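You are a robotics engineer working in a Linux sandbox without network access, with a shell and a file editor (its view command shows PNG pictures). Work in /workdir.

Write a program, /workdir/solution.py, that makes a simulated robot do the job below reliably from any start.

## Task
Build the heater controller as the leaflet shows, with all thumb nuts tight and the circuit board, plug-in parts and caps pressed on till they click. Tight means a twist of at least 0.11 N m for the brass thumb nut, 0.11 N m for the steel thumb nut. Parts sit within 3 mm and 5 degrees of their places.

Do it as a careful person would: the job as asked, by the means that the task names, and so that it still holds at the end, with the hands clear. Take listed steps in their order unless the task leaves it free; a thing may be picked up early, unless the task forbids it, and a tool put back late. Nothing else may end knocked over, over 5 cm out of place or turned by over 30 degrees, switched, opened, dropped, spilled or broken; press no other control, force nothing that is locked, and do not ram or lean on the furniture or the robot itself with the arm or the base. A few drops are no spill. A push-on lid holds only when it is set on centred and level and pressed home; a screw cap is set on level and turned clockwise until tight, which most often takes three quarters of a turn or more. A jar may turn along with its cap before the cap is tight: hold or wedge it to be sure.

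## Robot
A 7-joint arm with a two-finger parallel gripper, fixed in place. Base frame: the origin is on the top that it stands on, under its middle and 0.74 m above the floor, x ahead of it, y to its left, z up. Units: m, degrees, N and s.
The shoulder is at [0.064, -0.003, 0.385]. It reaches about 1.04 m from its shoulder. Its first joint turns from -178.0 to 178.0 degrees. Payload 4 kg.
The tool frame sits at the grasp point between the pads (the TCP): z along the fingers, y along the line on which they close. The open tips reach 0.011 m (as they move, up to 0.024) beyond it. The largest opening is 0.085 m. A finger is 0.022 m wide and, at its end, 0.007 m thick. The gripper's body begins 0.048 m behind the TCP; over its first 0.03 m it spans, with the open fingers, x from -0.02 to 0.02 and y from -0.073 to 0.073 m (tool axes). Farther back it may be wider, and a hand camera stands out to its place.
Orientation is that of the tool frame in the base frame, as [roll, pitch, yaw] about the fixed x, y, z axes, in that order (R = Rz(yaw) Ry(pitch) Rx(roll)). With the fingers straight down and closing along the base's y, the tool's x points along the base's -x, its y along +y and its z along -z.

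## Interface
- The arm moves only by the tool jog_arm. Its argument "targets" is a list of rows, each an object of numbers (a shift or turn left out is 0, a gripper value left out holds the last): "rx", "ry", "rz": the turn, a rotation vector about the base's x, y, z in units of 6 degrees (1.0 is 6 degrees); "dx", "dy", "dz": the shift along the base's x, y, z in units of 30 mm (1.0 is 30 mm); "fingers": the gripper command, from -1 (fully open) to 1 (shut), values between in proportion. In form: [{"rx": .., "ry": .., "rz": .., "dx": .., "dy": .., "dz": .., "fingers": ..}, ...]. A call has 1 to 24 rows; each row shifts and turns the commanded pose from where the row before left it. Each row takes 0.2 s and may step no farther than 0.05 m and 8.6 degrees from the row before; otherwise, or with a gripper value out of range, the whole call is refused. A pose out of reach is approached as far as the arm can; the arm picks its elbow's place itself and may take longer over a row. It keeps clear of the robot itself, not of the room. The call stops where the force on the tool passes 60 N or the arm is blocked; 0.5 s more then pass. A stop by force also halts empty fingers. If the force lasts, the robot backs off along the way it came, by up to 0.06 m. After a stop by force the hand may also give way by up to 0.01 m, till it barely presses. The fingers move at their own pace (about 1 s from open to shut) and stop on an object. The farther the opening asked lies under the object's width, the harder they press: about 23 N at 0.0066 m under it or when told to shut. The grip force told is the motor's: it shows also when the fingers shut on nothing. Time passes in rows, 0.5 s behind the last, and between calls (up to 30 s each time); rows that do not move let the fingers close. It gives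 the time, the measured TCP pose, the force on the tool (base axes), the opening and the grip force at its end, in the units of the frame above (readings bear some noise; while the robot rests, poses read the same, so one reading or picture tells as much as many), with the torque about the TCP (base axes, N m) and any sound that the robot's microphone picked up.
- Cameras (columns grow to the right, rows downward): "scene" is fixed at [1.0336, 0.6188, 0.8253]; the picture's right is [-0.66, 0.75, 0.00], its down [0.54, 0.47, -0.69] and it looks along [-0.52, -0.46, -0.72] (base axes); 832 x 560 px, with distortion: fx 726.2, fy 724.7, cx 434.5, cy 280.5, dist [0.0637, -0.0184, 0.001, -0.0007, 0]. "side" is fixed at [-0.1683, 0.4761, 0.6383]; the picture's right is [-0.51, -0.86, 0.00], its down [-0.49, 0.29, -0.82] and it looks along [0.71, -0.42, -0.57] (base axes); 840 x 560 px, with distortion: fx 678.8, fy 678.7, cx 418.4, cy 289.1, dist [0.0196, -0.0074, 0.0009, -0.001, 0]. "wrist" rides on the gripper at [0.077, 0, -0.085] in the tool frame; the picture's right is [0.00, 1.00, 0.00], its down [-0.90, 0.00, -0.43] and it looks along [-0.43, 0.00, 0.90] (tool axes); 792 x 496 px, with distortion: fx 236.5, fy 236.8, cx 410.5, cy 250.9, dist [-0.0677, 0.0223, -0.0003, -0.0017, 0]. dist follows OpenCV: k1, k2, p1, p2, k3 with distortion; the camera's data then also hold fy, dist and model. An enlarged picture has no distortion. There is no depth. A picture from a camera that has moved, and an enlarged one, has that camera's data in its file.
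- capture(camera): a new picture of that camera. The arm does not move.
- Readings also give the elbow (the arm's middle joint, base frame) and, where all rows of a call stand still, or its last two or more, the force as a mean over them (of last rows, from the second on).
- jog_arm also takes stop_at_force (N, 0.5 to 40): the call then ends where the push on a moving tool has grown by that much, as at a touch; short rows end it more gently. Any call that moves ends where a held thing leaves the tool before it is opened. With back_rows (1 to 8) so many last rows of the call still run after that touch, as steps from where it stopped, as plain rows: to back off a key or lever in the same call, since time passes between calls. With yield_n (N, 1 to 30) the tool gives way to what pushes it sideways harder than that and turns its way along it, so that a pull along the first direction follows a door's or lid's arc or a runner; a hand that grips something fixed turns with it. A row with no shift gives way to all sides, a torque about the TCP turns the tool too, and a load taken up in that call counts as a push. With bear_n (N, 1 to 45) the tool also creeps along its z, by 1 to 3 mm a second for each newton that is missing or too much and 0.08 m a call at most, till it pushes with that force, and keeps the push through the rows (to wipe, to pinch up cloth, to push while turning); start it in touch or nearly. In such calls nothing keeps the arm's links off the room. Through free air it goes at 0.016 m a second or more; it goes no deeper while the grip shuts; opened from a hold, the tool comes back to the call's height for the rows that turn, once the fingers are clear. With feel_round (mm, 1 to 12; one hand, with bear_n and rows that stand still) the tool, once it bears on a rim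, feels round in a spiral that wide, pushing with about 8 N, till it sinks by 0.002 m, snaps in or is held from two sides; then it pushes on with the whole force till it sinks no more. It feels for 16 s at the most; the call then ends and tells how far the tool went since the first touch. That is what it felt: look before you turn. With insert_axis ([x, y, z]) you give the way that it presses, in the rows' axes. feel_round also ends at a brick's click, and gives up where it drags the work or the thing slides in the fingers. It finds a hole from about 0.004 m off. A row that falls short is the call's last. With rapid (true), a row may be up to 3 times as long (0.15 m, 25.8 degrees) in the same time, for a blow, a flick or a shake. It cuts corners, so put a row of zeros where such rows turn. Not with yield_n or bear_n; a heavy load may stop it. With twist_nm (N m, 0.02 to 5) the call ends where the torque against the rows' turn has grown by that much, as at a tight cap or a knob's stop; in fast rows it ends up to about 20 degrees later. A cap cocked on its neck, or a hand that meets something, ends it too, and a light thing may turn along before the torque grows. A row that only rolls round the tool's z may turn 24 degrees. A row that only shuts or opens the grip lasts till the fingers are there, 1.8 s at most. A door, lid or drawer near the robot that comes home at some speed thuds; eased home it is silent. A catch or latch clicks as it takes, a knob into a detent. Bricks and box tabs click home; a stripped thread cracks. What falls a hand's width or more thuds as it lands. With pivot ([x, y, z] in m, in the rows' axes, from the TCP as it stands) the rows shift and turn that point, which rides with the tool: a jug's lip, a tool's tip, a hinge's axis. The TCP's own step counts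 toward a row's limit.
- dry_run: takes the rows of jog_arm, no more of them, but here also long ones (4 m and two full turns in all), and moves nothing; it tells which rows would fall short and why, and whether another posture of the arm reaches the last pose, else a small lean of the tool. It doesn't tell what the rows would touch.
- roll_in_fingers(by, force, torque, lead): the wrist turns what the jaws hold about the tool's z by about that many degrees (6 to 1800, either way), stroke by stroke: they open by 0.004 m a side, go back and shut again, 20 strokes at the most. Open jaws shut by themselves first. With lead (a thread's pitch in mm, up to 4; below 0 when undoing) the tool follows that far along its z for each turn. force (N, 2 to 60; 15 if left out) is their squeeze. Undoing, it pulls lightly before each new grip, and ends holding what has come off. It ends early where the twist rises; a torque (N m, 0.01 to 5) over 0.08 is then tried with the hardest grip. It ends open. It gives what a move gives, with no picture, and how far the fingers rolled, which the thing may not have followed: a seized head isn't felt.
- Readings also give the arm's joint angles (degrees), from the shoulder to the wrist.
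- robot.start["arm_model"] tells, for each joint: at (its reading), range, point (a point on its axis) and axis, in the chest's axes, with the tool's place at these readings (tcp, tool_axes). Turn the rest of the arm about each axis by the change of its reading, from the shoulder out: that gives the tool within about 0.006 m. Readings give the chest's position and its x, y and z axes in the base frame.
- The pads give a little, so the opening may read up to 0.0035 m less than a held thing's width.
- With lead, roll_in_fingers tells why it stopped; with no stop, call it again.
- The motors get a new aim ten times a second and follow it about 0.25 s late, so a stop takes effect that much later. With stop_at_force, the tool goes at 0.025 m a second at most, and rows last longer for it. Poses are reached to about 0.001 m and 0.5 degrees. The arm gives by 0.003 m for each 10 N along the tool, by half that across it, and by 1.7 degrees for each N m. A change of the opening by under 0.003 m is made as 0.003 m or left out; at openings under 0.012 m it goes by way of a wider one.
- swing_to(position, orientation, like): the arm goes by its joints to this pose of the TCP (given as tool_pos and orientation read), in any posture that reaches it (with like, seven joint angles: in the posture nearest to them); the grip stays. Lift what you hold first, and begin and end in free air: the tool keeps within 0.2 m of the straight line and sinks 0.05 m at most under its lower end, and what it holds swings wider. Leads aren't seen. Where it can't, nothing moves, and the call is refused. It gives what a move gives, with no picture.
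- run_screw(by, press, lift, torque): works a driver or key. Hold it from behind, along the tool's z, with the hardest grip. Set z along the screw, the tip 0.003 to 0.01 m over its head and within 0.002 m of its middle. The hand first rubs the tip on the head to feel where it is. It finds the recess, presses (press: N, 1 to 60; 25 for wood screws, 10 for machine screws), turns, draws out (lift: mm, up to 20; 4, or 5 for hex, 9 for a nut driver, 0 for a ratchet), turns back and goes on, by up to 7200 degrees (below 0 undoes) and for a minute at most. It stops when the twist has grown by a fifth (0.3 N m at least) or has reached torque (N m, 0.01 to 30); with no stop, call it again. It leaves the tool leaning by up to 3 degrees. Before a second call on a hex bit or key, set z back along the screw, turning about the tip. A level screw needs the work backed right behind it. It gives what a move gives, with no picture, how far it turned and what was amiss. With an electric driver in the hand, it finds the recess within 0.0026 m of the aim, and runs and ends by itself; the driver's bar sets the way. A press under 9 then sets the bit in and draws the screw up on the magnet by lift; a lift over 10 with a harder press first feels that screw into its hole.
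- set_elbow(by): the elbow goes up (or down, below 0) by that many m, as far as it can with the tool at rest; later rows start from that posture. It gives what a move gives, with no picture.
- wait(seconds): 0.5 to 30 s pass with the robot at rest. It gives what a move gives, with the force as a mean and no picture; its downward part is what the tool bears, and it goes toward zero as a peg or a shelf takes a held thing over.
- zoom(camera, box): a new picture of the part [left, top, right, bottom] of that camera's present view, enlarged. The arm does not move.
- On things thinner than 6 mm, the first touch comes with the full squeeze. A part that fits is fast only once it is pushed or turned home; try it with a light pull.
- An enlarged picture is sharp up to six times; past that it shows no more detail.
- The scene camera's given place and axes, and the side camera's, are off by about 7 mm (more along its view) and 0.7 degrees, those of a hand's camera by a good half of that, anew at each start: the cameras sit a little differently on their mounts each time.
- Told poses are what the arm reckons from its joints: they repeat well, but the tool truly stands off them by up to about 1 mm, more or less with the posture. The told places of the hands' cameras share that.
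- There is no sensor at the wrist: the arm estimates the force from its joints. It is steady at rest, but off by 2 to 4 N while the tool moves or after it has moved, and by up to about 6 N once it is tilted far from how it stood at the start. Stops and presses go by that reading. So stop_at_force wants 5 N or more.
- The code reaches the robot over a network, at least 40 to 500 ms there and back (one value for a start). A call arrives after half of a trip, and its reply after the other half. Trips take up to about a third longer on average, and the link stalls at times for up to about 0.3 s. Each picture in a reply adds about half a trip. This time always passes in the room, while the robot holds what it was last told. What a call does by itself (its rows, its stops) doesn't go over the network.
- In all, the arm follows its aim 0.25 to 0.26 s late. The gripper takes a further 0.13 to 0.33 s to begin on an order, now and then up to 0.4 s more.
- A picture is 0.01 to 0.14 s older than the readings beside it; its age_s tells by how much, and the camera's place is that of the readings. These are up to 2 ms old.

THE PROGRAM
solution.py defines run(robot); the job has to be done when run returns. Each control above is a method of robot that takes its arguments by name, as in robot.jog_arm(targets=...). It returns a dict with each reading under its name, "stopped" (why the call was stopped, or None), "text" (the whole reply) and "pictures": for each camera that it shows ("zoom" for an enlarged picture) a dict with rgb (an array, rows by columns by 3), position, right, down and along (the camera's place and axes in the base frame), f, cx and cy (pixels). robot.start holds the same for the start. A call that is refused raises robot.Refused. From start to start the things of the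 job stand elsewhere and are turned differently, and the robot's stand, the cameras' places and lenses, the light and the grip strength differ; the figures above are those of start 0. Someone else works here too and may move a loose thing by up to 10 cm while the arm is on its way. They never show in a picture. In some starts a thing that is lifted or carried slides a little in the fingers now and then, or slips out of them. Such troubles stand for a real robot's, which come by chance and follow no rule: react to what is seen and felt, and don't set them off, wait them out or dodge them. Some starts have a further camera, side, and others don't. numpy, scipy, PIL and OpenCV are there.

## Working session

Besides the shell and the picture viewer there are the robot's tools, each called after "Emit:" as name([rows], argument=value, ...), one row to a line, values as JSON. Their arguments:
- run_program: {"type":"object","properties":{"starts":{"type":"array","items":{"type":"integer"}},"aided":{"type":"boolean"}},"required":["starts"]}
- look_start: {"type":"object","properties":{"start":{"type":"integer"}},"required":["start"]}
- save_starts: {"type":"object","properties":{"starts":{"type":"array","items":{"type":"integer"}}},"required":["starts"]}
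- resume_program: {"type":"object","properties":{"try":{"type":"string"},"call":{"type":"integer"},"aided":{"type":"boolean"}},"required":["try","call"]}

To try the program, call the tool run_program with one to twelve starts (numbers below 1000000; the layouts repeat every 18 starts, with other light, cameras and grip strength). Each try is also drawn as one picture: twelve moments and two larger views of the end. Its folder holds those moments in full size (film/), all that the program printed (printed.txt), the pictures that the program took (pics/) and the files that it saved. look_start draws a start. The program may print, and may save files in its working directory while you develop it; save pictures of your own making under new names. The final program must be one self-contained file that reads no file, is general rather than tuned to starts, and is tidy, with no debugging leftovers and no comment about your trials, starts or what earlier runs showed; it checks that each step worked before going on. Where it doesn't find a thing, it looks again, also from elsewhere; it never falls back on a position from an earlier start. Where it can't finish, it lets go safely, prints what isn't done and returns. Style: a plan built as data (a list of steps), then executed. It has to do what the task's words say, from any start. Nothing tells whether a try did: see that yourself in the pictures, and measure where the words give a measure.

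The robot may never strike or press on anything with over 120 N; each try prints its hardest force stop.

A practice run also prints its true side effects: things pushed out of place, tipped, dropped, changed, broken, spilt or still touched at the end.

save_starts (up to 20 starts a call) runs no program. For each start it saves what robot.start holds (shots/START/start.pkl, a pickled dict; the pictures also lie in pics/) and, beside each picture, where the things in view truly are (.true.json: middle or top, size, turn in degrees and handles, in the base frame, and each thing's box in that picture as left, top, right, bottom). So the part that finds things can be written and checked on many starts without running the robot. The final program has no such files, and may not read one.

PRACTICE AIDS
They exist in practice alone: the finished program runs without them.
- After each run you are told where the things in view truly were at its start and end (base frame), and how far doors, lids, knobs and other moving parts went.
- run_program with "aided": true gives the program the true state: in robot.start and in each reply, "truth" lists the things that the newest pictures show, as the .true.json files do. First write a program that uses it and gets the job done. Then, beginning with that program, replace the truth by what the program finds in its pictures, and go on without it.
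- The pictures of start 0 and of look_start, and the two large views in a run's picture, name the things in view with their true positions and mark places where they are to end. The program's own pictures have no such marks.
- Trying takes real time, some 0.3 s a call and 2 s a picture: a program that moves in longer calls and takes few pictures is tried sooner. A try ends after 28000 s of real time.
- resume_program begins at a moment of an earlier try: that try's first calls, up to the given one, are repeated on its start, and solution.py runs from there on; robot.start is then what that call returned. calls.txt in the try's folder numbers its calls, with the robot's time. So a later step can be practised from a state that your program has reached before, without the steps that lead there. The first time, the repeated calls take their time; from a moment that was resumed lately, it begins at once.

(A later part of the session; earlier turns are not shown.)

```bash
cd /workdir && cat src/50*
```

```text
# --------------------------------------------------------------------------------- the work place

FREE_AIR = 0.025
BENCH_PLACES = [(x, 0.13) for x in (-0.3, -0.1, 0.1, 0.3)] + [(x, -0.07) for x in (0.3, 0.1, -0.1, -0.3)]
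OUTER_PLACES = [(-0.32, -0.22), (0.32, -0.22)]
ROUND_ABOUT = np.array([(0, 0), (0.07, 0), (-0.035, 0.06), (-0.035, -0.06)])
LAYERS = (10, 24, 46, 68)           # heights over the mat at which to look for a part, mm


@dataclass(eq=False)
class Part(Body):
    """One of the kit's parts; its pose is None while it isn't known."""
    name: str = ""
    started: bool = False           # it stands on its stud or in its socket, but isn't fast yet
    seated: bool = False
    oriented: bool = True           # it is known which way round it is
    score: float = 0.0              # how well its edges matched when it was last seen closely
    doubted: np.ndarray = None      # where it last failed to show from right above
    haunt: np.ndarray = None        # where on the bench it was last thought to be

    @property
    def kind(self):
        return KINDS[self.name]

    @property
    def guises(self):
        """The poses that fit the part equally: a panel without a mark has no top."""
        return [self.pose @ flip for flip in FLIPS[:2 if self.kind.is_panel and not self.kind.mark else 1]]


class Workplace:
    """What the robot knows of its bench, and how it gets about there."""

    def __init__(self, robot, names):
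        self.hand, self.arm = Hand(robot), Arm(robot.start)
        self.chassis, self.bench = Body(chassis_shape(), None), Body(bench_shape(), None)
        self.parts = [Part(KINDS[name].shape, None, name=name) for name in names]
        self.fixtures, self.feet, self.gains = [], [], np.ones(3)

    @property
    def held(self):
        return next((part for part in self.parts if part.held), None)

    @property
    def level(self):
        """The height of the mat's top."""
        return self.bench.pose[2, 3] + MAT_TOP * MM

    def obstacles(self, *but):
        placed = [part for part in self.parts if part.pose is not None and not part.held]
        return [body for body in self.fixtures + placed if body not in but]

    def balls(self, opening):
        """The hand with what it holds, as balls in the tool's frame."""
        if self.held is None:
            return hand_balls(opening)
        points = apply(self.held.pose, np.vstack([self.held.shape.corners, self.held.shape.edges[::5, :3]]))
        return np.vstack([hand_balls(opening), np.column_stack([points, np.zeros(len(points))])])

    def gap(self, angles, balls):
        tool = self.arm.forward(angles)[0]
        return clearance(np.vstack([moved(tool, balls), self.arm.forearm_balls(angles)]), self.obstacles())

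    def in_free_air(self, pose, angles, balls):
        """The pose, raised until the hand is well clear of everything: (gap, pose, angles)."""
        best = self.gap(angles, balls), pose, angles
        for height in (0.02, 0.04, 0.07):
            raised = self.arm.refine(shift(z=height) @ pose, angles) if best[0] < FREE_AIR else None
            if raised is not None and self.arm.strain(raised) < np.inf and self.gap(raised, balls) > best[0] + 0.003:
                best = self.gap(raised, balls), shift(z=height) @ pose, raised
        return best

    def swing(self, goal, angles):
        """Swings the arm into this posture; where the robot refuses, in stages, and else by straight moves."""
        hand = self.hand
        for share in (1, 0.8, 1, 0.5, 1, 0.3, 1):
            stop = hand.angles + share * (angles - hand.angles)
            with suppress(NoWay):
                stopped = hand.swing(goal if share == 1 else self.arm.forward(stop)[0], stop)
                if stopped or share == 1:
                    return stopped
        stops = [self.arm.forward(stop)[0] for stop in np.linspace(hand.angles, angles, 6)[1:-1]] + [goal]
        if not any(hand.move(stop) for stop in stops) and apart(hand.tool, goal)[0] > 0.005:
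            raise NoWay("the arm can't reach its goal")
        return hand.reply["stopped"]

    def routes(self, start, end):
        """Ways by the joints from one posture to another: straight, with the arm lifted, and by other detours."""
        def stops(least):
            return np.linspace(start, end, int(np.degrees(np.abs(end - start)[:6].max()) / 50) + least)

        lifted, chance = np.radians([0, -1, 0, 0, 0, 0, 0]), np.random.default_rng(0)
        yield [start, *stops(2)[1:-1], end]
        yield from ([start, *(stops(3)[1:-1] + degrees * lifted), end] for degrees in (8, 16))
        yield from ([start, *(stops(3) + degrees * lifted), end] for degrees in (12, 25, 40))
        for detour in chance.normal(0, 0.25, (80, 7)):
            if all(self.arm.strain(stop) < np.inf for stop in stops(3) + detour):
                yield [start, *(stops(3) + detour), end]

    def travel(self, goal, angles):
        """Rises clear, swings over by the joints along a clear way, and sinks to the goal."""
        hand, balls = self.hand, self.balls(self.hand.width)
        first_gap, first, start = self.in_free_air(hand.aim, hand.angles, balls)
        last_gap, last, end = self.in_free_air(goal, angles, balls)
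        needed = min(FREE_AIR, first_gap - 0.003, last_gap - 0.003)
        for route in self.routes(start, end):
            path = np.vstack([np.linspace(a, b, 12) for a, b in zip(route, route[1:])])
            if all(self.gap(each, balls) >= needed for each in path):
                break
        else:
            raise NoWay("there is no clear way for the arm")
        stopped = first is not hand.aim and hand.move(first, 0.012)
        for stop in route[1:]:
            stopped = stopped or self.swing(last if stop is end else self.arm.forward(stop)[0], stop)
        if stopped or last is not goal and hand.move(goal, 0.012):
            raise Trouble(f"the arm was stopped on its way ({hand.reply['stopped']})")

    def viewpoint(self, target, distance, yaws, tilts=(0, 15, 30, -15, -30), bias=12):
        """The easiest pose that has the target that far from the camera, bias degrees off the fingers' way."""
        balls, best = self.balls(self.hand.width), (np.inf, None, None)
        sight = self.hand.mount[:3, 3] + distance * turn("y", -bias)[:3, 2]
        for (rank, yaw), tilt in itertools.product(enumerate(yaws), tilts):
            pose = shift(*target) @ hand_down(yaw, tilt) @ shift(*-sight)
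            cost = 4 * rank + abs(tilt - tilts[0])
            strain, angles = self.arm.posture([pose]) if cost < best[0] else (np.inf, None)
            if cost + strain < best[0] and self.gap(angles, balls) > 0.025:
                best = cost + strain, pose, angles
        if best[1] is None:
            raise NoWay("there is no place to look from")
        return best[1:]

    def outward(self, point):
        """Yaws for the hand at a point, with the camera away from the arm's column first."""
        bearing = np.degrees(np.arctan2(*(point[:2] - self.arm.shoulder[:2])[::-1]))
        return bearing + np.array([0, 40, -40, 80, -80, 120, -120, 160, -160])

    def find_chassis(self):
        """Finds the chassis in the first pictures, or else in new ones from high above."""
        pictures = self.hand.robot.start["pictures"]
        sightings = [find_chassis(View(pictures["wrist"]).on_hand(MOUNT, OPEN))]
        if sightings[0][0] < 0.5:
            sightings += [find_chassis(View(pictures[name])) for name in pictures if name != "wrist"]
        for bearing in (0, -45, 45, -90, 90):
            if max(score for score, _ in sightings) >= 0.5:
                break
            self.hand.rise(0.45 - self.hand.tool[2, 3])
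            overview = turn("z", bearing) @ shift(0.45, 0, 0.45) @ hand_down(0, 15)
            self.travel(overview, self.arm.posture([overview])[1])
            sightings.append(find_chassis(self.hand.look()))
        score, pose = max(sightings, key=lambda sighting: sighting[0])
        if score < 0.5:
            raise Trouble("the chassis was not found")
        self.anchor(shift(*pose[:2, 3], (MAT_THICKNESS - MAT_TOP) * MM) @ turn("z", heading(pose)))

    def anchor(self, pose):
        """Sets the chassis and the bench's fixed things round it."""
        self.chassis.pose = self.bench.pose = pose
        self.fixtures = [self.chassis, self.bench, Body(holders_shape(), pose),
                         Body(leaflet_shape(), pose @ LEAFLET_PLACE), Body(stand_shape(), np.eye(4))]

    def follow_chassis(self, views):
        """Notes where the fixed cameras show the chassis, which stands loose, and all that sits on it."""
        riders = [self.chassis] + [part for part in self.parts if part.seated]
        others = self.obstacles(self.chassis) + [part for part in self.parts if part.held]
        seen, sigma = Body(self.chassis.shape, self.chassis.pose), spread(1, 0.02, 0.01, 0.4)
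        if not views or refine(views, seen, sigma, others, 0.002) < 0.35:
            views = [self.hand.look()] + self.hand.watch(seen.corners, 0.11)
            others, stayed = [body for body in others if body not in riders], Body(seen.shape, self.chassis.pose)
            turned = [self.chassis.pose @ turn("z", yaw) for yaw in np.arange(-30, 31, 1.5)]
            seen.pose = search(views, seen.shape, turned, grid(0.11, 0.002), 0.003, points=150)[0][1]
            if refine(views, seen, 5 * sigma, others, 0.003) < max(0.2, 1.5 * match(views, stayed, others)[0]):
                return
        change = seen.pose @ np.linalg.inv(self.chassis.pose)
        for body in riders:
            body.pose = change @ body.pose

    def sighted(self, body, views, *screens):
        """Where the hand camera shows a body, which the arm's small errors put a little off its true place."""
        seen = Body(body.shape, body.pose)
        refine(views, seen, spread(0.7, 0.3, 0.03, 0.1), [*screens] + self.obstacles(body, *screens), 0.0015)
        return seen.pose

    def calibrate(self):
        """Looks at the chassis from all sides to learn its exact place and how the cameras sit."""
        views, overviews, hand, chassis = [], [], self.hand, self.chassis
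        middle = apply(chassis.pose, [0, 0, 25 * MM])
        bearing = self.outward(middle)[0]
        hand.grip(0.06)
        overviews.append(hand.watch(chassis.corners, 0.035))
        for yaw, tilt in ((135, 0), (45, 20), (-45, -5), (-135, 15), (0, 0)):
            self.travel(*self.viewpoint(middle, 0.24, bearing + yaw + np.array([0, 15, -15]), (tilt, tilt + 10, 0)))
            views.append(hand.look(chassis.corners, 0.012))
            overviews.append(hand.watch(chassis.corners, 0.035))
        pads = [hand.look(apply(hand.tool, views[-1].hand.shape.corners[[0, 7, 80, 87]]), 0.012)]
        hand.mount = calibrate(views, pads, chassis, [sight_chassis([view], chassis, 0.021)[1] for view in views])
        if match(views, chassis)[0] < 0.5:
            raise Trouble("the chassis does not look as it should")
        self.anchor(chassis.pose)
        for name, pictures in zip(list(hand.outlooks), zip(*overviews)):
            score, pose = sight_chassis(pictures, chassis, 0.04)
            hand.outlooks[name] = chassis.pose @ inverse(pose) @ hand.outlooks[name]
            if score < 0.3:
                del hand.outlooks[name]

    def levels(self, spot, kind, others):
        """The heights of the surfaces under this spot on which a part may lie."""
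        heights, around = spot[2] - np.arange(-4, 26, 0.5) * MM, np.array([-0.01, 0, 0.01])
        inside = (gaps(lattice(spot[0] + around, spot[1] + around, heights), others) < 0).reshape(9, -1)
        levels = []
        for height in np.sort(heights[inside.argmax(1)][inside.any(1) & ~inside[:, 0]]):
            if not levels or height > levels[-1] + 0.003:
                levels.append(height)
        return levels + [level + kind.perch * MM for level in levels[:1] if kind.perch]

    def sweep(self, places, side=0):
        """Pictures from high above these places of the bench."""
        views = []
        self.hand.grip(OPEN)
        for x, y in places:
            spot = apply(self.bench.pose, [x, y, MAT_TOP * MM])
            with suppress(NoWay):
                self.travel(*self.viewpoint(spot, 0.33, np.roll(self.outward(spot), -side), bias=6))
                views.append(self.hand.look(spot[None], 0.15))
        return views

    def top_view(self, views, height):
        top = TopView(views, self.bench.pose, self.gains, height)
        for body in self.obstacles(self.bench):
            top.cover(body, all_of_it=False)
        return top

    def at_spots(self, views, top, kind, count):
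        """How a part of this kind would lie at each of its likeliest spots: (score, pose)."""
        others = self.obstacles()
        for spot in top.spots(kind, count):
            showing = [view for view in views if view.inside(view.project(spot), 3)] or views
            if levels := self.levels(spot, kind, others):
                yield recognise(showing, kind, spot, levels, others, thorough=False)

    def sifted(self, views, kind, found):
        """The poses among those found that may be real, the likeliest first."""
        others, poses = self.obstacles(self.bench), []
        for score, pose in sorted(found, key=lambda result: -result[0]):
            body = Body(kind.shape, pose)
            if score < 0.3 or body.clashes(others + [Body(kind.shape, other) for other in poses]):
                continue
            if not kind.is_panel or colour_share(views, body, kind.colour, self.gains, others) > kind.tint:
                poses.append(pose)
        return poses

    def leads(self, views, kind, near):
        """Where these views may show a lost part: round their first one's middle if near, and else anywhere."""
        if not kind.is_panel:
            found = [each for height in LAYERS for each in self.at_spots(views, self.top_view(views, height), kind, 6)]
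            yield from self.sifted(views, kind, found)[:4]
            return
        if not near:
            yield from self.sifted(views, kind, find_panels(views, kind, self.bench.pose, self.obstacles()))[:2]
        for first in views[:1] if near else views:
            nearest = sorted(views, key=lambda view: np.linalg.norm(view.eye - first.eye))[:4]
            found = find_fallen(nearest, kind, first.at_height(first.size / 2, self.level), 0.11, self.obstacles())
            yield from self.sifted(nearest, kind, [each for each in found if near or each[0] > 0.5])[:3]

    def survey(self):
        """Looks over the whole bench and notes where each part seems to be."""
        views = self.sweep(BENCH_PLACES)
        self.gains = white_balance(views, self.bench.pose)
        top = self.top_view(views, LAYERS[0])
        top.cover(Body(Shape(3.0).solid(0, 0, 0, 20, 190, 130), self.chassis.pose))
        for name, kind in KINDS.items():
            parts = [part for part in self.parts if part.name == name]
            found = (find_panels(views, kind, self.bench.pose, self.obstacles()) if kind.is_panel
                     else self.at_spots(views, top, kind, len(parts) + 5))
            for part, pose in zip(parts, self.sifted(views, kind, found)):
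                part.pose = pose
                top.cover(part)
                if kind.perch:
                    length, width = 2 * kind.shape.solids[0, 3:5] / MM
                    self.fixtures.append(Body(Shape(3.0).solid(0, 0, -kind.perch, -1, length, width), pose))
                if kind.is_panel:
                    part.pose = pose @ turn("z", 180 * round(heading(inverse(self.chassis.pose) @ pose) / 180))
                    self.feet.append(Body(feet_shape(kind.shape), shift(*pose[:2, 3], self.level) @ turn("z", heading(pose))))
                    self.fixtures.append(self.feet[-1])
                    top.cover(self.feet[-1])

    def vantage(self, body, earlier, facing=None):
        """A pose from which the body shows well: from another side than in the earlier views, or from that side."""
        balls, others, best = self.balls(OPEN), self.obstacles(body), (np.inf, None, None)
        points, middle = body.middle + 0.7 * (body.corners[:8] - body.middle), body.middle
        for distance, tilt, yaw in itertools.product((0.18, 0.23), (0, 15, -15, 30, -30), self.outward(middle)):
            sight = self.hand.mount[:3, 3] + (distance + 0.6 * body.shape.radius) * turn("y", -28)[:3, 2]
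            pose = shift(*middle) @ hand_down(yaw, tilt) @ shift(*-sight)
            eye = apply(pose, self.hand.mount[:3, 3])
            angles = [np.degrees(np.arccos(unit(eye - middle) @ unit(view.eye - middle))) for view in earlier]
            cost = 0.3 * abs(tilt) + 200 * (distance - 0.18) + sum(max(45 - angle, 0) for angle in angles)
            cost += 0 if facing is None else 200 * max(0.6 - unit(eye - middle) @ facing, 0)
            if cost < best[0]:
                hidden = np.any([other.shape.hides(apply(inverse(other.pose), points), apply(inverse(other.pose), eye),
                                                   -MM) for other in others], axis=0)
                strain, joints = self.arm.posture([pose])
                cost += 80 * hidden.mean() + 0.5 * strain
                if cost < best[0] and self.gap(joints, balls) > 0.02:
                    best = cost, pose, joints
        if best[1] is None:
            raise NoWay("there is no place to look from")
        return best[1:]

    def close_ups(self, body, sides=(None, None)):
        views = []
        self.hand.grip(OPEN)
        for facing in sides:
            self.travel(*self.vantage(body, views, facing))
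            views.append(self.hand.look(body.corners, 0.018))
        return views

    def fit_panel(self, part, views, others):
        """Settles how a panel stands or lies and, if its mark shows from any side, which way round it is."""
        score, loose = settle(views, part, others), Body(part.shape, part.pose)
        if score < 0.7:
            refine(views, loose, spread(3, 3, 4, 4), others, 0.006)
            score, part.pose = max((score, part.pose), (settle(views, loose, others), loose.pose),
                                   key=lambda result: result[0])
        if part.kind.mark and score > 0.45:
            if not part.oriented:
                faces = [face for face in (part.pose[:3, 1], -part.pose[:3, 1]) if face[2] > -0.4]
                views = views + self.close_ups(part, faces)
            plainness, pose = find_mark(views, part.kind, part.pose, others)
            if plainness > 0.55:
                part.pose, part.oriented = pose, True
        return score

    def inspect(self, part):
        """Looks closely from two sides, settles how the part lies and tells whether it is there."""
        others, kind, spot = self.obstacles(part), part.kind, part.middle
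        views = self.close_ups(part)
        if kind.is_panel:
            part.score = self.fit_panel(part, views, others)
        else:
            part.score = refine(views, part, spread(3, 3, 6, 6), others, 0.003)
            if part.score < 0.7 or kind.is_small:
                levels = self.levels(spot, kind, others) or [self.level]
                part.score, part.pose = max((part.score, part.pose), recognise(views, kind, spot, levels, others),
                                            key=lambda result: result[0])
        loose = [other for other in self.parts if other in others and not other.seated]
        if (part.score < 0.48 or colour_share(views, part, kind.colour, self.gains, others) < kind.tint
                or part.clashes([other for other in others if other not in loose and other is not self.bench])):
            return False
        for other in loose:
            if other.clashes([part]) or part.clashes([other]):
                other.pose = None
        return True

    def locate(self, part):
        """Makes sure of the part's place; if it isn't where it was, looks round there and then everywhere."""
        if part.pose is not None:
            part.haunt = apply(inverse(self.bench.pose), part.middle)[:2]
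            with suppress(NoWay):
                if self.inspect(part):
                    return
        rounds = [] if part.haunt is None else [(part.haunt + ROUND_ABOUT, 0, True)]
        for places, side, near in rounds + [(BENCH_PLACES, 0, False), (BENCH_PLACES + OUTER_PLACES, 3, False)]:
            part.pose = None
            views = self.sweep(places, side)
            for part.pose in self.leads(views, part.kind, near) if views else ():
                part.oriented = not part.kind.mark
                with suppress(NoWay):
                    if self.inspect(part):
                        return
                part.pose = None
        raise Trouble(f"the {part.name} was not found")

    def check_neighbours(self, part):
        """Looks closely at the loose parts that seem to be in this part's way. Tells if there were any."""
        near = [other for other in self.parts if other in self.obstacles(part) and other.score == 0
                and gaps(other.corners, [part]).min() < 0.03]
        for other in near:
            if other.pose is not None and not self.inspect(other):
                other.pose = None
        return bool(near)

    def empty_feet(self, part):
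        panels = [other for other in self.parts if other in self.obstacles(part) and other.kind.is_panel]
        return [feet for feet in self.feet if all(apart(feet.pose, other.pose)[0] > 0.02 for other in panels)]

    def measure_feet(self, part):
        """Looks closely at the wooden feet that stand empty, so that a panel can be stood in one of them."""
        for feet in self.empty_feet(part):
            with suppress(NoWay):
                views, others = self.close_ups(feet), self.obstacles(feet)
                turned = [feet.pose @ turn("z", yaw) for yaw in np.arange(-2, 2.1, 0.5)]
                seen = Body(feet.shape, search(views, feet.shape, turned, grid(0.007, 0.0005), 0.001, others)[0][1])
                if refine(views, seen, spread(1, 0.3, 0.1, 0.5), others, 0.001) > 0.35:
                    feet.pose = seen.pose
```

```bash
cd /workdir && cat src/60* src/80*
```

```text
# --------------------------------------------------------------------------------- choosing a grasp

APPROACH = 0.045
SPARE = 0.7 * MM            # the least gap that is planned between the hand and other things
STEEP = -0.45               # the fingers' z in the base frame at which they slant too much to take a part


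@dataclass(eq=False)
class Grasp:
    """Where the tool is in a part's frame while it holds the part."""
    pose: np.ndarray
    width: float
    cost: float = 0.0

    @property
    def tilt(self):
        """The angle between the fingers and the part's axis."""
        return 180 - lean(self.pose)


@dataclass(eq=False)
class Access:
    """How the hand gets at a part in a grasp."""
    cost: float
    place: np.ndarray = None        # the part's pose
    angles: np.ndarray = None       # the joints before the hand goes in
    opening: float = OPEN


def grasp_at(pinch, tilt, tip=(0, 0, 0), cost=0.0):
    """The grasp with the fingers at this tilt and their tips at this point of the pinch."""
    return Grasp(pinch.pose @ shift(*tip) @ hand_down(0, tilt) @ shift(z=-tip_reach(pinch.width)), pinch.width, cost)


@cache
def variants(pinch, tilt):
    """The grasps of a pinch at one tilt, deeper and shallower and to either side, the firmest first."""
    facing, (length, _, height) = hand_down(0, tilt)[:3, :3], np.ceil(pinch.patch.max(0) / MM / 2) * 2 + 6
    tips = lattice(np.arange(-length, length + 1, 2), [0], np.arange(-height, height + 1, 1.5)) * MM
    x, _, z = np.moveaxis((pinch.patch - tips[:, None]) @ facing, 2, 0)
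    covered = ((np.abs(x) < 0.0105) & (z < -0.5 * MM) & (z > -0.03)).sum(1)
    costs = 30 * (1 - covered / covered.max()) + 0.7 * np.abs(tips @ facing[:, 0]) / MM
    useful = (covered > 0.25 * covered.max()) & (z.max(1) > -0.006)
    return [grasp_at(pinch, tilt, tips[k], costs[k]) for k in np.argsort(costs) if useful[k]]


class Planner:
    """Chooses grasps, and places to set parts down, that the arm can reach without touching anything."""

    def __init__(self, place):
        self.place, self.arm, self.reached, self.missed = place, place.arm, {}, []

    def surroundings(self, part):
        """What the hand must keep clear of. To get at a panel's thin edges its tips may brush the bench."""
        bench = self.place.bench
        sunk = Body(bench.shape, shift(z=-0.002 * part.kind.is_panel) @ bench.pose)
        return self.place.obstacles(part, bench) + [sunk]

    def reluctance(self, tool):
        """A cost for closing the fingers much as they were closed in vain before."""
        return 25 * sum(apart(tool, other)[0] < 0.01 and abs(tool[:3, 1] @ other[:3, 1]) > 0.9 for other in self.missed)

    @staticmethod
    def slant(tool):
        return 60 * abs(tool[2, 1]) + 0.008 * (180 - lean(tool)) ** 2

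    def reach(self, tool):
        """What it costs the arm to go in to this pose and then up from it, and the posture to do it in."""
        key = np.round(tool * 300).astype(int).tobytes()
        if key not in self.reached:
            way = [tool @ shift(z=-APPROACH), tool, shift(z=0.05) @ tool, shift(z=0.09) @ tool]
            strain, angles = self.arm.posture(way) if tool[2, 2] < 0.1 else (np.inf, None)
            if angles is not None and clearance(self.arm.forearm_balls(angles), self.place.fixtures) < 0.015:
                strain = np.inf
            self.reached[key] = 0.4 * strain + self.slant(tool), angles
        return self.reached[key]

    @staticmethod
    def grazes(grasp, pose, obstacles):
        """A quick test of whether the finger tips would touch something."""
        tips = lattice((-0.01, 0.01), (-grasp.width / 2 - 0.004, grasp.width / 2 + 0.004), [tip_reach(grasp.width) - MM], [MM])
        return clearance(moved(pose @ grasp.pose, tips), obstacles, MM) < SPARE

    def room(self, grasp, pose, obstacles, spare):
        """What it costs to fit the hand in at a part in this pose, and how wide to open the fingers there."""
        tool = pose @ grasp.pose
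        shut = moved(tool, hand_balls(grasp.width))
        least = clearance(shut, obstacles, 0.004)
        for margin, penalty in ((0.012, 0), (0.007, 3), (0.004, 8)) if least > spare else ():
            opening = np.clip(grasp.width + margin, 0.0125, OPEN)
            balls = hand_balls(opening)
            swept = [moved(tool @ shift(z=-back), balls) for back in (0, 0.015, 0.03, APPROACH)]
            gap = clearance(np.vstack(swept + [shut + (0, 0, up, 0) for up in (0.02, 0.045)]), obstacles, least)
            if gap > min(least - 0.15 * MM, 1.5 * MM):
                return penalty + 3 * (4 - gap / MM) + 6 * max(1.5 - gap / MM, 0), opening
        return np.inf, OPEN

    def best_grasp(self, part, pose, allowed, targets):
        """The best grasp of the part at this pose that also suits one of the poses that targets gives for it.

        allowed gives a cost for a grasp. Gives (cost, grasp, access at the pose).
        """
        best, ways, here = (np.inf, None, None), [], self.surroundings(part)
        for pinch, tilt in itertools.product(part.kind.pinches, range(-180, 180, 5)):
            plain = grasp_at(pinch, tilt)
            if (pose @ plain.pose)[2, 2] < STEEP and abs(tilt) <= pinch.most_tilt:
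                ways.append((allowed(plain) + self.slant(pose @ plain.pose), plain, pinch, tilt))
        for least, plain, pinch, tilt in sorted(ways, key=lambda way: way[0]):
            tool = pose @ plain.pose
            strain = self.reach(tool)[0] + self.reluctance(tool) if least < best[0] else np.inf
            for grasp in variants(pinch, tilt) if strain < np.inf else ():
                cost = allowed(grasp) + grasp.cost + strain
                ends = targets(grasp) if cost < best[0] and not self.grazes(grasp, pose, here) else []
                if not ends or cost + ends[0][0] + self.slant(ends[0][1] @ grasp.pose) >= best[0]:
                    continue
                tight, opening = self.room(grasp, pose, here, SPARE)
                if cost + tight < best[0]:
                    cost += tight + self.best_access(part, grasp, ends, best[0] - cost - tight, plain).cost
                    if cost < best[0] and self.reach(pose @ grasp.pose)[0] < np.inf:
                        best = cost, grasp, Access(cost, pose, self.reach(pose @ grasp.pose)[1], opening)
        return best

    def best_access(self, part, grasp, targets, limit=np.inf, like=None):
        """The best of these poses, each with a cost, at which to set down a part that is held in this grasp."""
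        best = Access(np.inf)
        for extra, pose in targets:
            strain, angles = self.reach(pose @ (like or grasp).pose) if extra < min(limit, best.cost) else (np.inf, None)
            if extra + strain < min(limit, best.cost):
                tight, opening = self.room(grasp, pose, self.surroundings(part), -SPARE if part.held else SPARE)
                best = min(best, Access(extra + strain + tight, pose, angles, opening), key=lambda access: access.cost)
        return best

    def free_spot(self, part):
        """A place on the mat that is clear all round and in easy reach."""
        place = self.place
        spots = apply(place.bench.pose, lattice(np.arange(-320, 321, 15), np.arange(-100, 156, 15), [MAT_TOP + 7]) * MM)
        others = place.obstacles(part, place.bench)
        free = gaps(spots, others) - part.shape.radius
        tall = gaps(spots + 0.04 * UP, [body for body in others if body.shape.half[2] > 0.02])
        span = np.linalg.norm(spots[:, :2] - self.arm.shoulder[:2], axis=1)
        merit = np.minimum(free, 0.035) + 0.3 * np.minimum(tall, 0.11) - 0.5 * np.maximum(abs(span - 0.5) - 0.13, 0)
        return spots[merit.argmax()] - 7 * MM * UP

    def rest_at(self, part, grasp, spot, up, yaws):
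        """Poses in which to let go of the part at the spot, with this direction of it up, each with a cost."""
        x = np.eye(3)[0] if up[2] else UP
        rest, lowest = frame(rotation=np.array([x, np.cross(up, x), up])), part.shape.lowest(up)
        fingers = moved(rest @ grasp.pose, hand_balls(grasp.width))
        drop = max(0.0, 1.5 * MM + lowest - np.min(fingers[:, 2] - fingers[:, 3]))
        if drop > (0.2 if part.kind.symmetry and up[2] else 5) * MM:
            return []
        rest = shift(*-apply(rest, part.shape.middle)[:2], drop - lowest) @ rest
        return [(extra + 3 * drop / MM, shift(*spot) @ turn("z", yaw) @ rest) for extra, yaw in yaws]

    def upright_at(self, part, grasp, spot):
        yaws = self.place.outward(spot) - heading(grasp.pose)
        return self.rest_at(part, grasp, spot, UP, zip(0.5 * np.arange(len(yaws)), yaws))

    def lying_at(self, part, grasp, spot, yaws):
        up = -grasp.pose[:3, 2] * (1, 1, 0)
        if np.linalg.norm(up) < 0.5 or not part.kind.is_small:
            return []
        up = unit(up * (np.abs(up) == np.abs(up).max()) if part.kind.symmetry else up)
        return self.rest_at(part, grasp, spot, up, yaws)

    def open_sides(self, part, spot):
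        """Directions from which the hand can come slanting at the spot, each with a cost."""
        sides = []
        for yaw in range(0, 360, 30):
            tool = shift(*spot + 0.012 * UP) @ hand_down(yaw + 180, 45) @ shift(z=-0.022)
            if clearance(moved(tool, hand_balls(0.03)), self.place.obstacles(part, self.place.bench)) > 0.01:
                sides.append((self.reach(tool)[0], yaw))
        return sorted(side for side in sides if side[0] < np.inf)

    def on_end(self, part, seating):
        """Poses of a panel that stands on its end in an empty foot, each with the cost of seating it from there."""
        poses, loose = [], [other for other in self.place.parts if other in self.place.obstacles(part)]
        for feet in self.place.empty_feet(part):
            for x in np.unique(feet.shape.solids[:, 0]):
                stood = feet.pose @ shift(x, 0, part.shape.half[0]) @ turn("y", 90) @ shift(*-part.shape.middle)
                if gaps(apply(stood, part.shape.edges[:, :3]), loose).min() > 0.003:
                    costs = [min(self.best_grasp(part, stood @ flip, *seating)[0], 200) for flip in FLIPS]
                    known = part.oriented and part.kind.mark
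                    poses += [(cost if known else np.mean(costs), stood @ flip) for cost, flip in zip(costs, FLIPS)]
        return sorted(poses, key=lambda each: each[0])

    def aims(self, part, step, seats):
        """What may be done with the part, the most useful first: seat it, stand it up somewhere, lay it in the open.

        Each aim is a cost for a way to hold the part and a function that gives poses to let go of it in.
        """
        seating = (lambda grasp: 0.3 * grasp.tilt if step.suits(grasp) else np.inf,
                   lambda grasp: [(0.0, seat) for seat in seats])
        if part.kind.is_panel:
            stands = cache(lambda: self.on_end(part, seating))
            return [seating if part.oriented else (lambda grasp: np.inf, None), (lambda grasp: 0, lambda _: stands())]
        spot = self.free_spot(part)
        sides = self.open_sides(part, spot)
        return [seating, (lambda grasp: 0.1 * grasp.tilt, lambda grasp: self.upright_at(part, grasp, spot)),
                (lambda grasp: 0, lambda grasp: self.lying_at(part, grasp, spot, sides))]

    def choose(self, part, aims):
        """The best grasp for the first of the aims that has one: (grasp, access), or None."""
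        for aim in aims:
            _, grasp, access = min((self.best_grasp(part, pose, *aim) for pose in part.guises), key=lambda way: way[0])
            if grasp:
                return grasp, access
        return None

    def pulls(self, part):
        """The shifts along the bench that are free for a part, those that take it most into the open first."""
        place, found = self.place, []
        rim = apply(part.pose, part.shape.edges[::3, :3]) + 0.002 * UP
        least = min(gaps(rim, place.obstacles(part)).min(), 0) - MM
        for yaw in range(0, 360, 15):
            for length in np.arange(0.005, 0.08, 0.005):
                pull = length * turn("z", yaw)[:3, 0]
                to_brink = np.min(np.array(TABLE_HIGH) * MM - apply(inverse(place.bench.pose), part.middle + pull)[:2])
                if gaps(rim + pull, place.obstacles(part)).min() < least or to_brink < 0.008:
                    break
                openness = np.minimum(gaps(rim + pull, place.obstacles(part, place.bench)), 0.025).mean()
                found.append((0.03 * length - openness, pull))
        return [pull for _, pull in sorted(found, key=lambda each: each[0])]

    def way_out(self, part):
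        """How to drag a hemmed-in part with the shut fingers: the tool's pose on top of it, its joints and the pull."""
        others, column = self.surroundings(part), part.middle + np.arange(0.03, -0.005, -0.5 * MM)[:, None] * UP
        top = column[np.argmax(gaps(column, [part]) < 0)]
        for pull, tilt, yaw in itertools.product(self.pulls(part)[:30], (0, 20, -20), self.place.outward(top)):
            tool = shift(*top) @ hand_down(yaw, tilt) @ shift(z=-tip_reach(0) - 0.011 * np.sin(np.radians(abs(tilt))))
            swept = np.vstack([moved(shift(*step) @ tool, hand_balls(0)) for step in (0.03 * UP, 0 * UP, pull / 2, pull)])
            if clearance(swept, others) > SPARE and self.reach(tool)[0] < np.inf:
                return tool, self.reach(tool)[1], pull
        raise Trouble(f"there is no way to take the {part.name}")


# ---------------------------------------------------------------------------------------- the plan

@dataclass
class Step:
    """One part, where it goes and how it is made fast there."""
    part: str
    seat: tuple                     # x, y, z in mm and the yaw, in the frame of what it goes onto
    entry: float                    # how high over its seat it first meets what takes it, mm
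    play: float                     # how near it has to be brought over the seat, mm
    fastening: str = "lay"          # lay, press or screw
    most_tilt: float = 41           # how far the fingers may slant against its axis, degrees
    onto: str = "chassis"

    def suits(self, grasp):
        centred = np.linalg.norm(grasp.pose[:2, 3]) < 1.6 * MM
        return grasp.tilt < self.most_tilt and (centred or self.fastening != "screw")

    def seats(self, receiver):
        """The poses in which the part sits rightly."""
        first = receiver.pose @ shift(*np.array(self.seat[:3]) * MM) @ turn("z", self.seat[3])
        return [first @ turn("z", yaw) for yaw in np.arange(0, 360, 360 / (KINDS[self.part].symmetry or 12))]

    def nearest_seat(self, receiver, pose):
        """The seat that is turned most like this pose, in the receiver's frame."""
        return inverse(receiver.pose) @ min(self.seats(receiver), key=lambda seat: apart(seat, pose)[1])


PLAN = [
    Step("heat sink", (50, 0, 0, 0), STUD_TOP, 0.9),
    Step("relay", (50, 0, 12, 0), STUD_TOP - 12, 0.9),
    *[Step("brass nut", (x, y, 32.2, 0), STUD_TOP - 32.2, 0.7, "screw", 4) for x, y in STUDS],
    Step("circuit board", (*BOARD_MIDDLE, STANDOFF_TOP, 0), PEG_TOP - STANDOFF_TOP, 0.7, "press", 16),
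    *[Step(f"{colour} plug", (x, 0, 3.95, 0), 7, 0.4, "press", 11, "circuit board") for colour, x in SOCKETS.items()],
    Step("silver panel", (0, 60.04, 0, 0), POST_TOP, 0.45),
    Step("black panel", (0, -60.04, 0, 0), POST_TOP, 0.45),
    *[Step("vent panel", (x, 0, 0, 90), POST_TOP, 0.45) for x in (90.04, -90.04)],
    Step("lid", (0, 0, POST_TOP, 0), SHAFT_TOP - POST_TOP, 0.7),
    *[Step("steel nut", (x, y, POST_TOP + 2.5, 0), LID_STUD_TOP - POST_TOP - 2.5, 0.7, "screw", 4) for x, y in LID_STUDS],
    *[Step(f"{colour} cap", (x, y, 54.4, 0), SHAFT_TOP - 54.4, 0.6, "press", 11) for colour, (x, y) in SHAFTS.items()],
]


def run(robot):
    place = Workplace(robot, [step.part for step in PLAN])
    fitter = Fitter(place)
    try:
        place.find_chassis()
        place.calibrate()
        place.survey()
        for step, part in zip(PLAN, place.parts):
            if not part.seated and not fitter.fit_part(part, step):
                break
    except Trouble as trouble:
        print(f"Trouble: {trouble}.")
    fitter.withdraw()
    missing = [part.name for part in place.parts if not part.seated]
    print(f"Not done: {', '.join(missing)}." if missing else "The heater controller is built.")
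```

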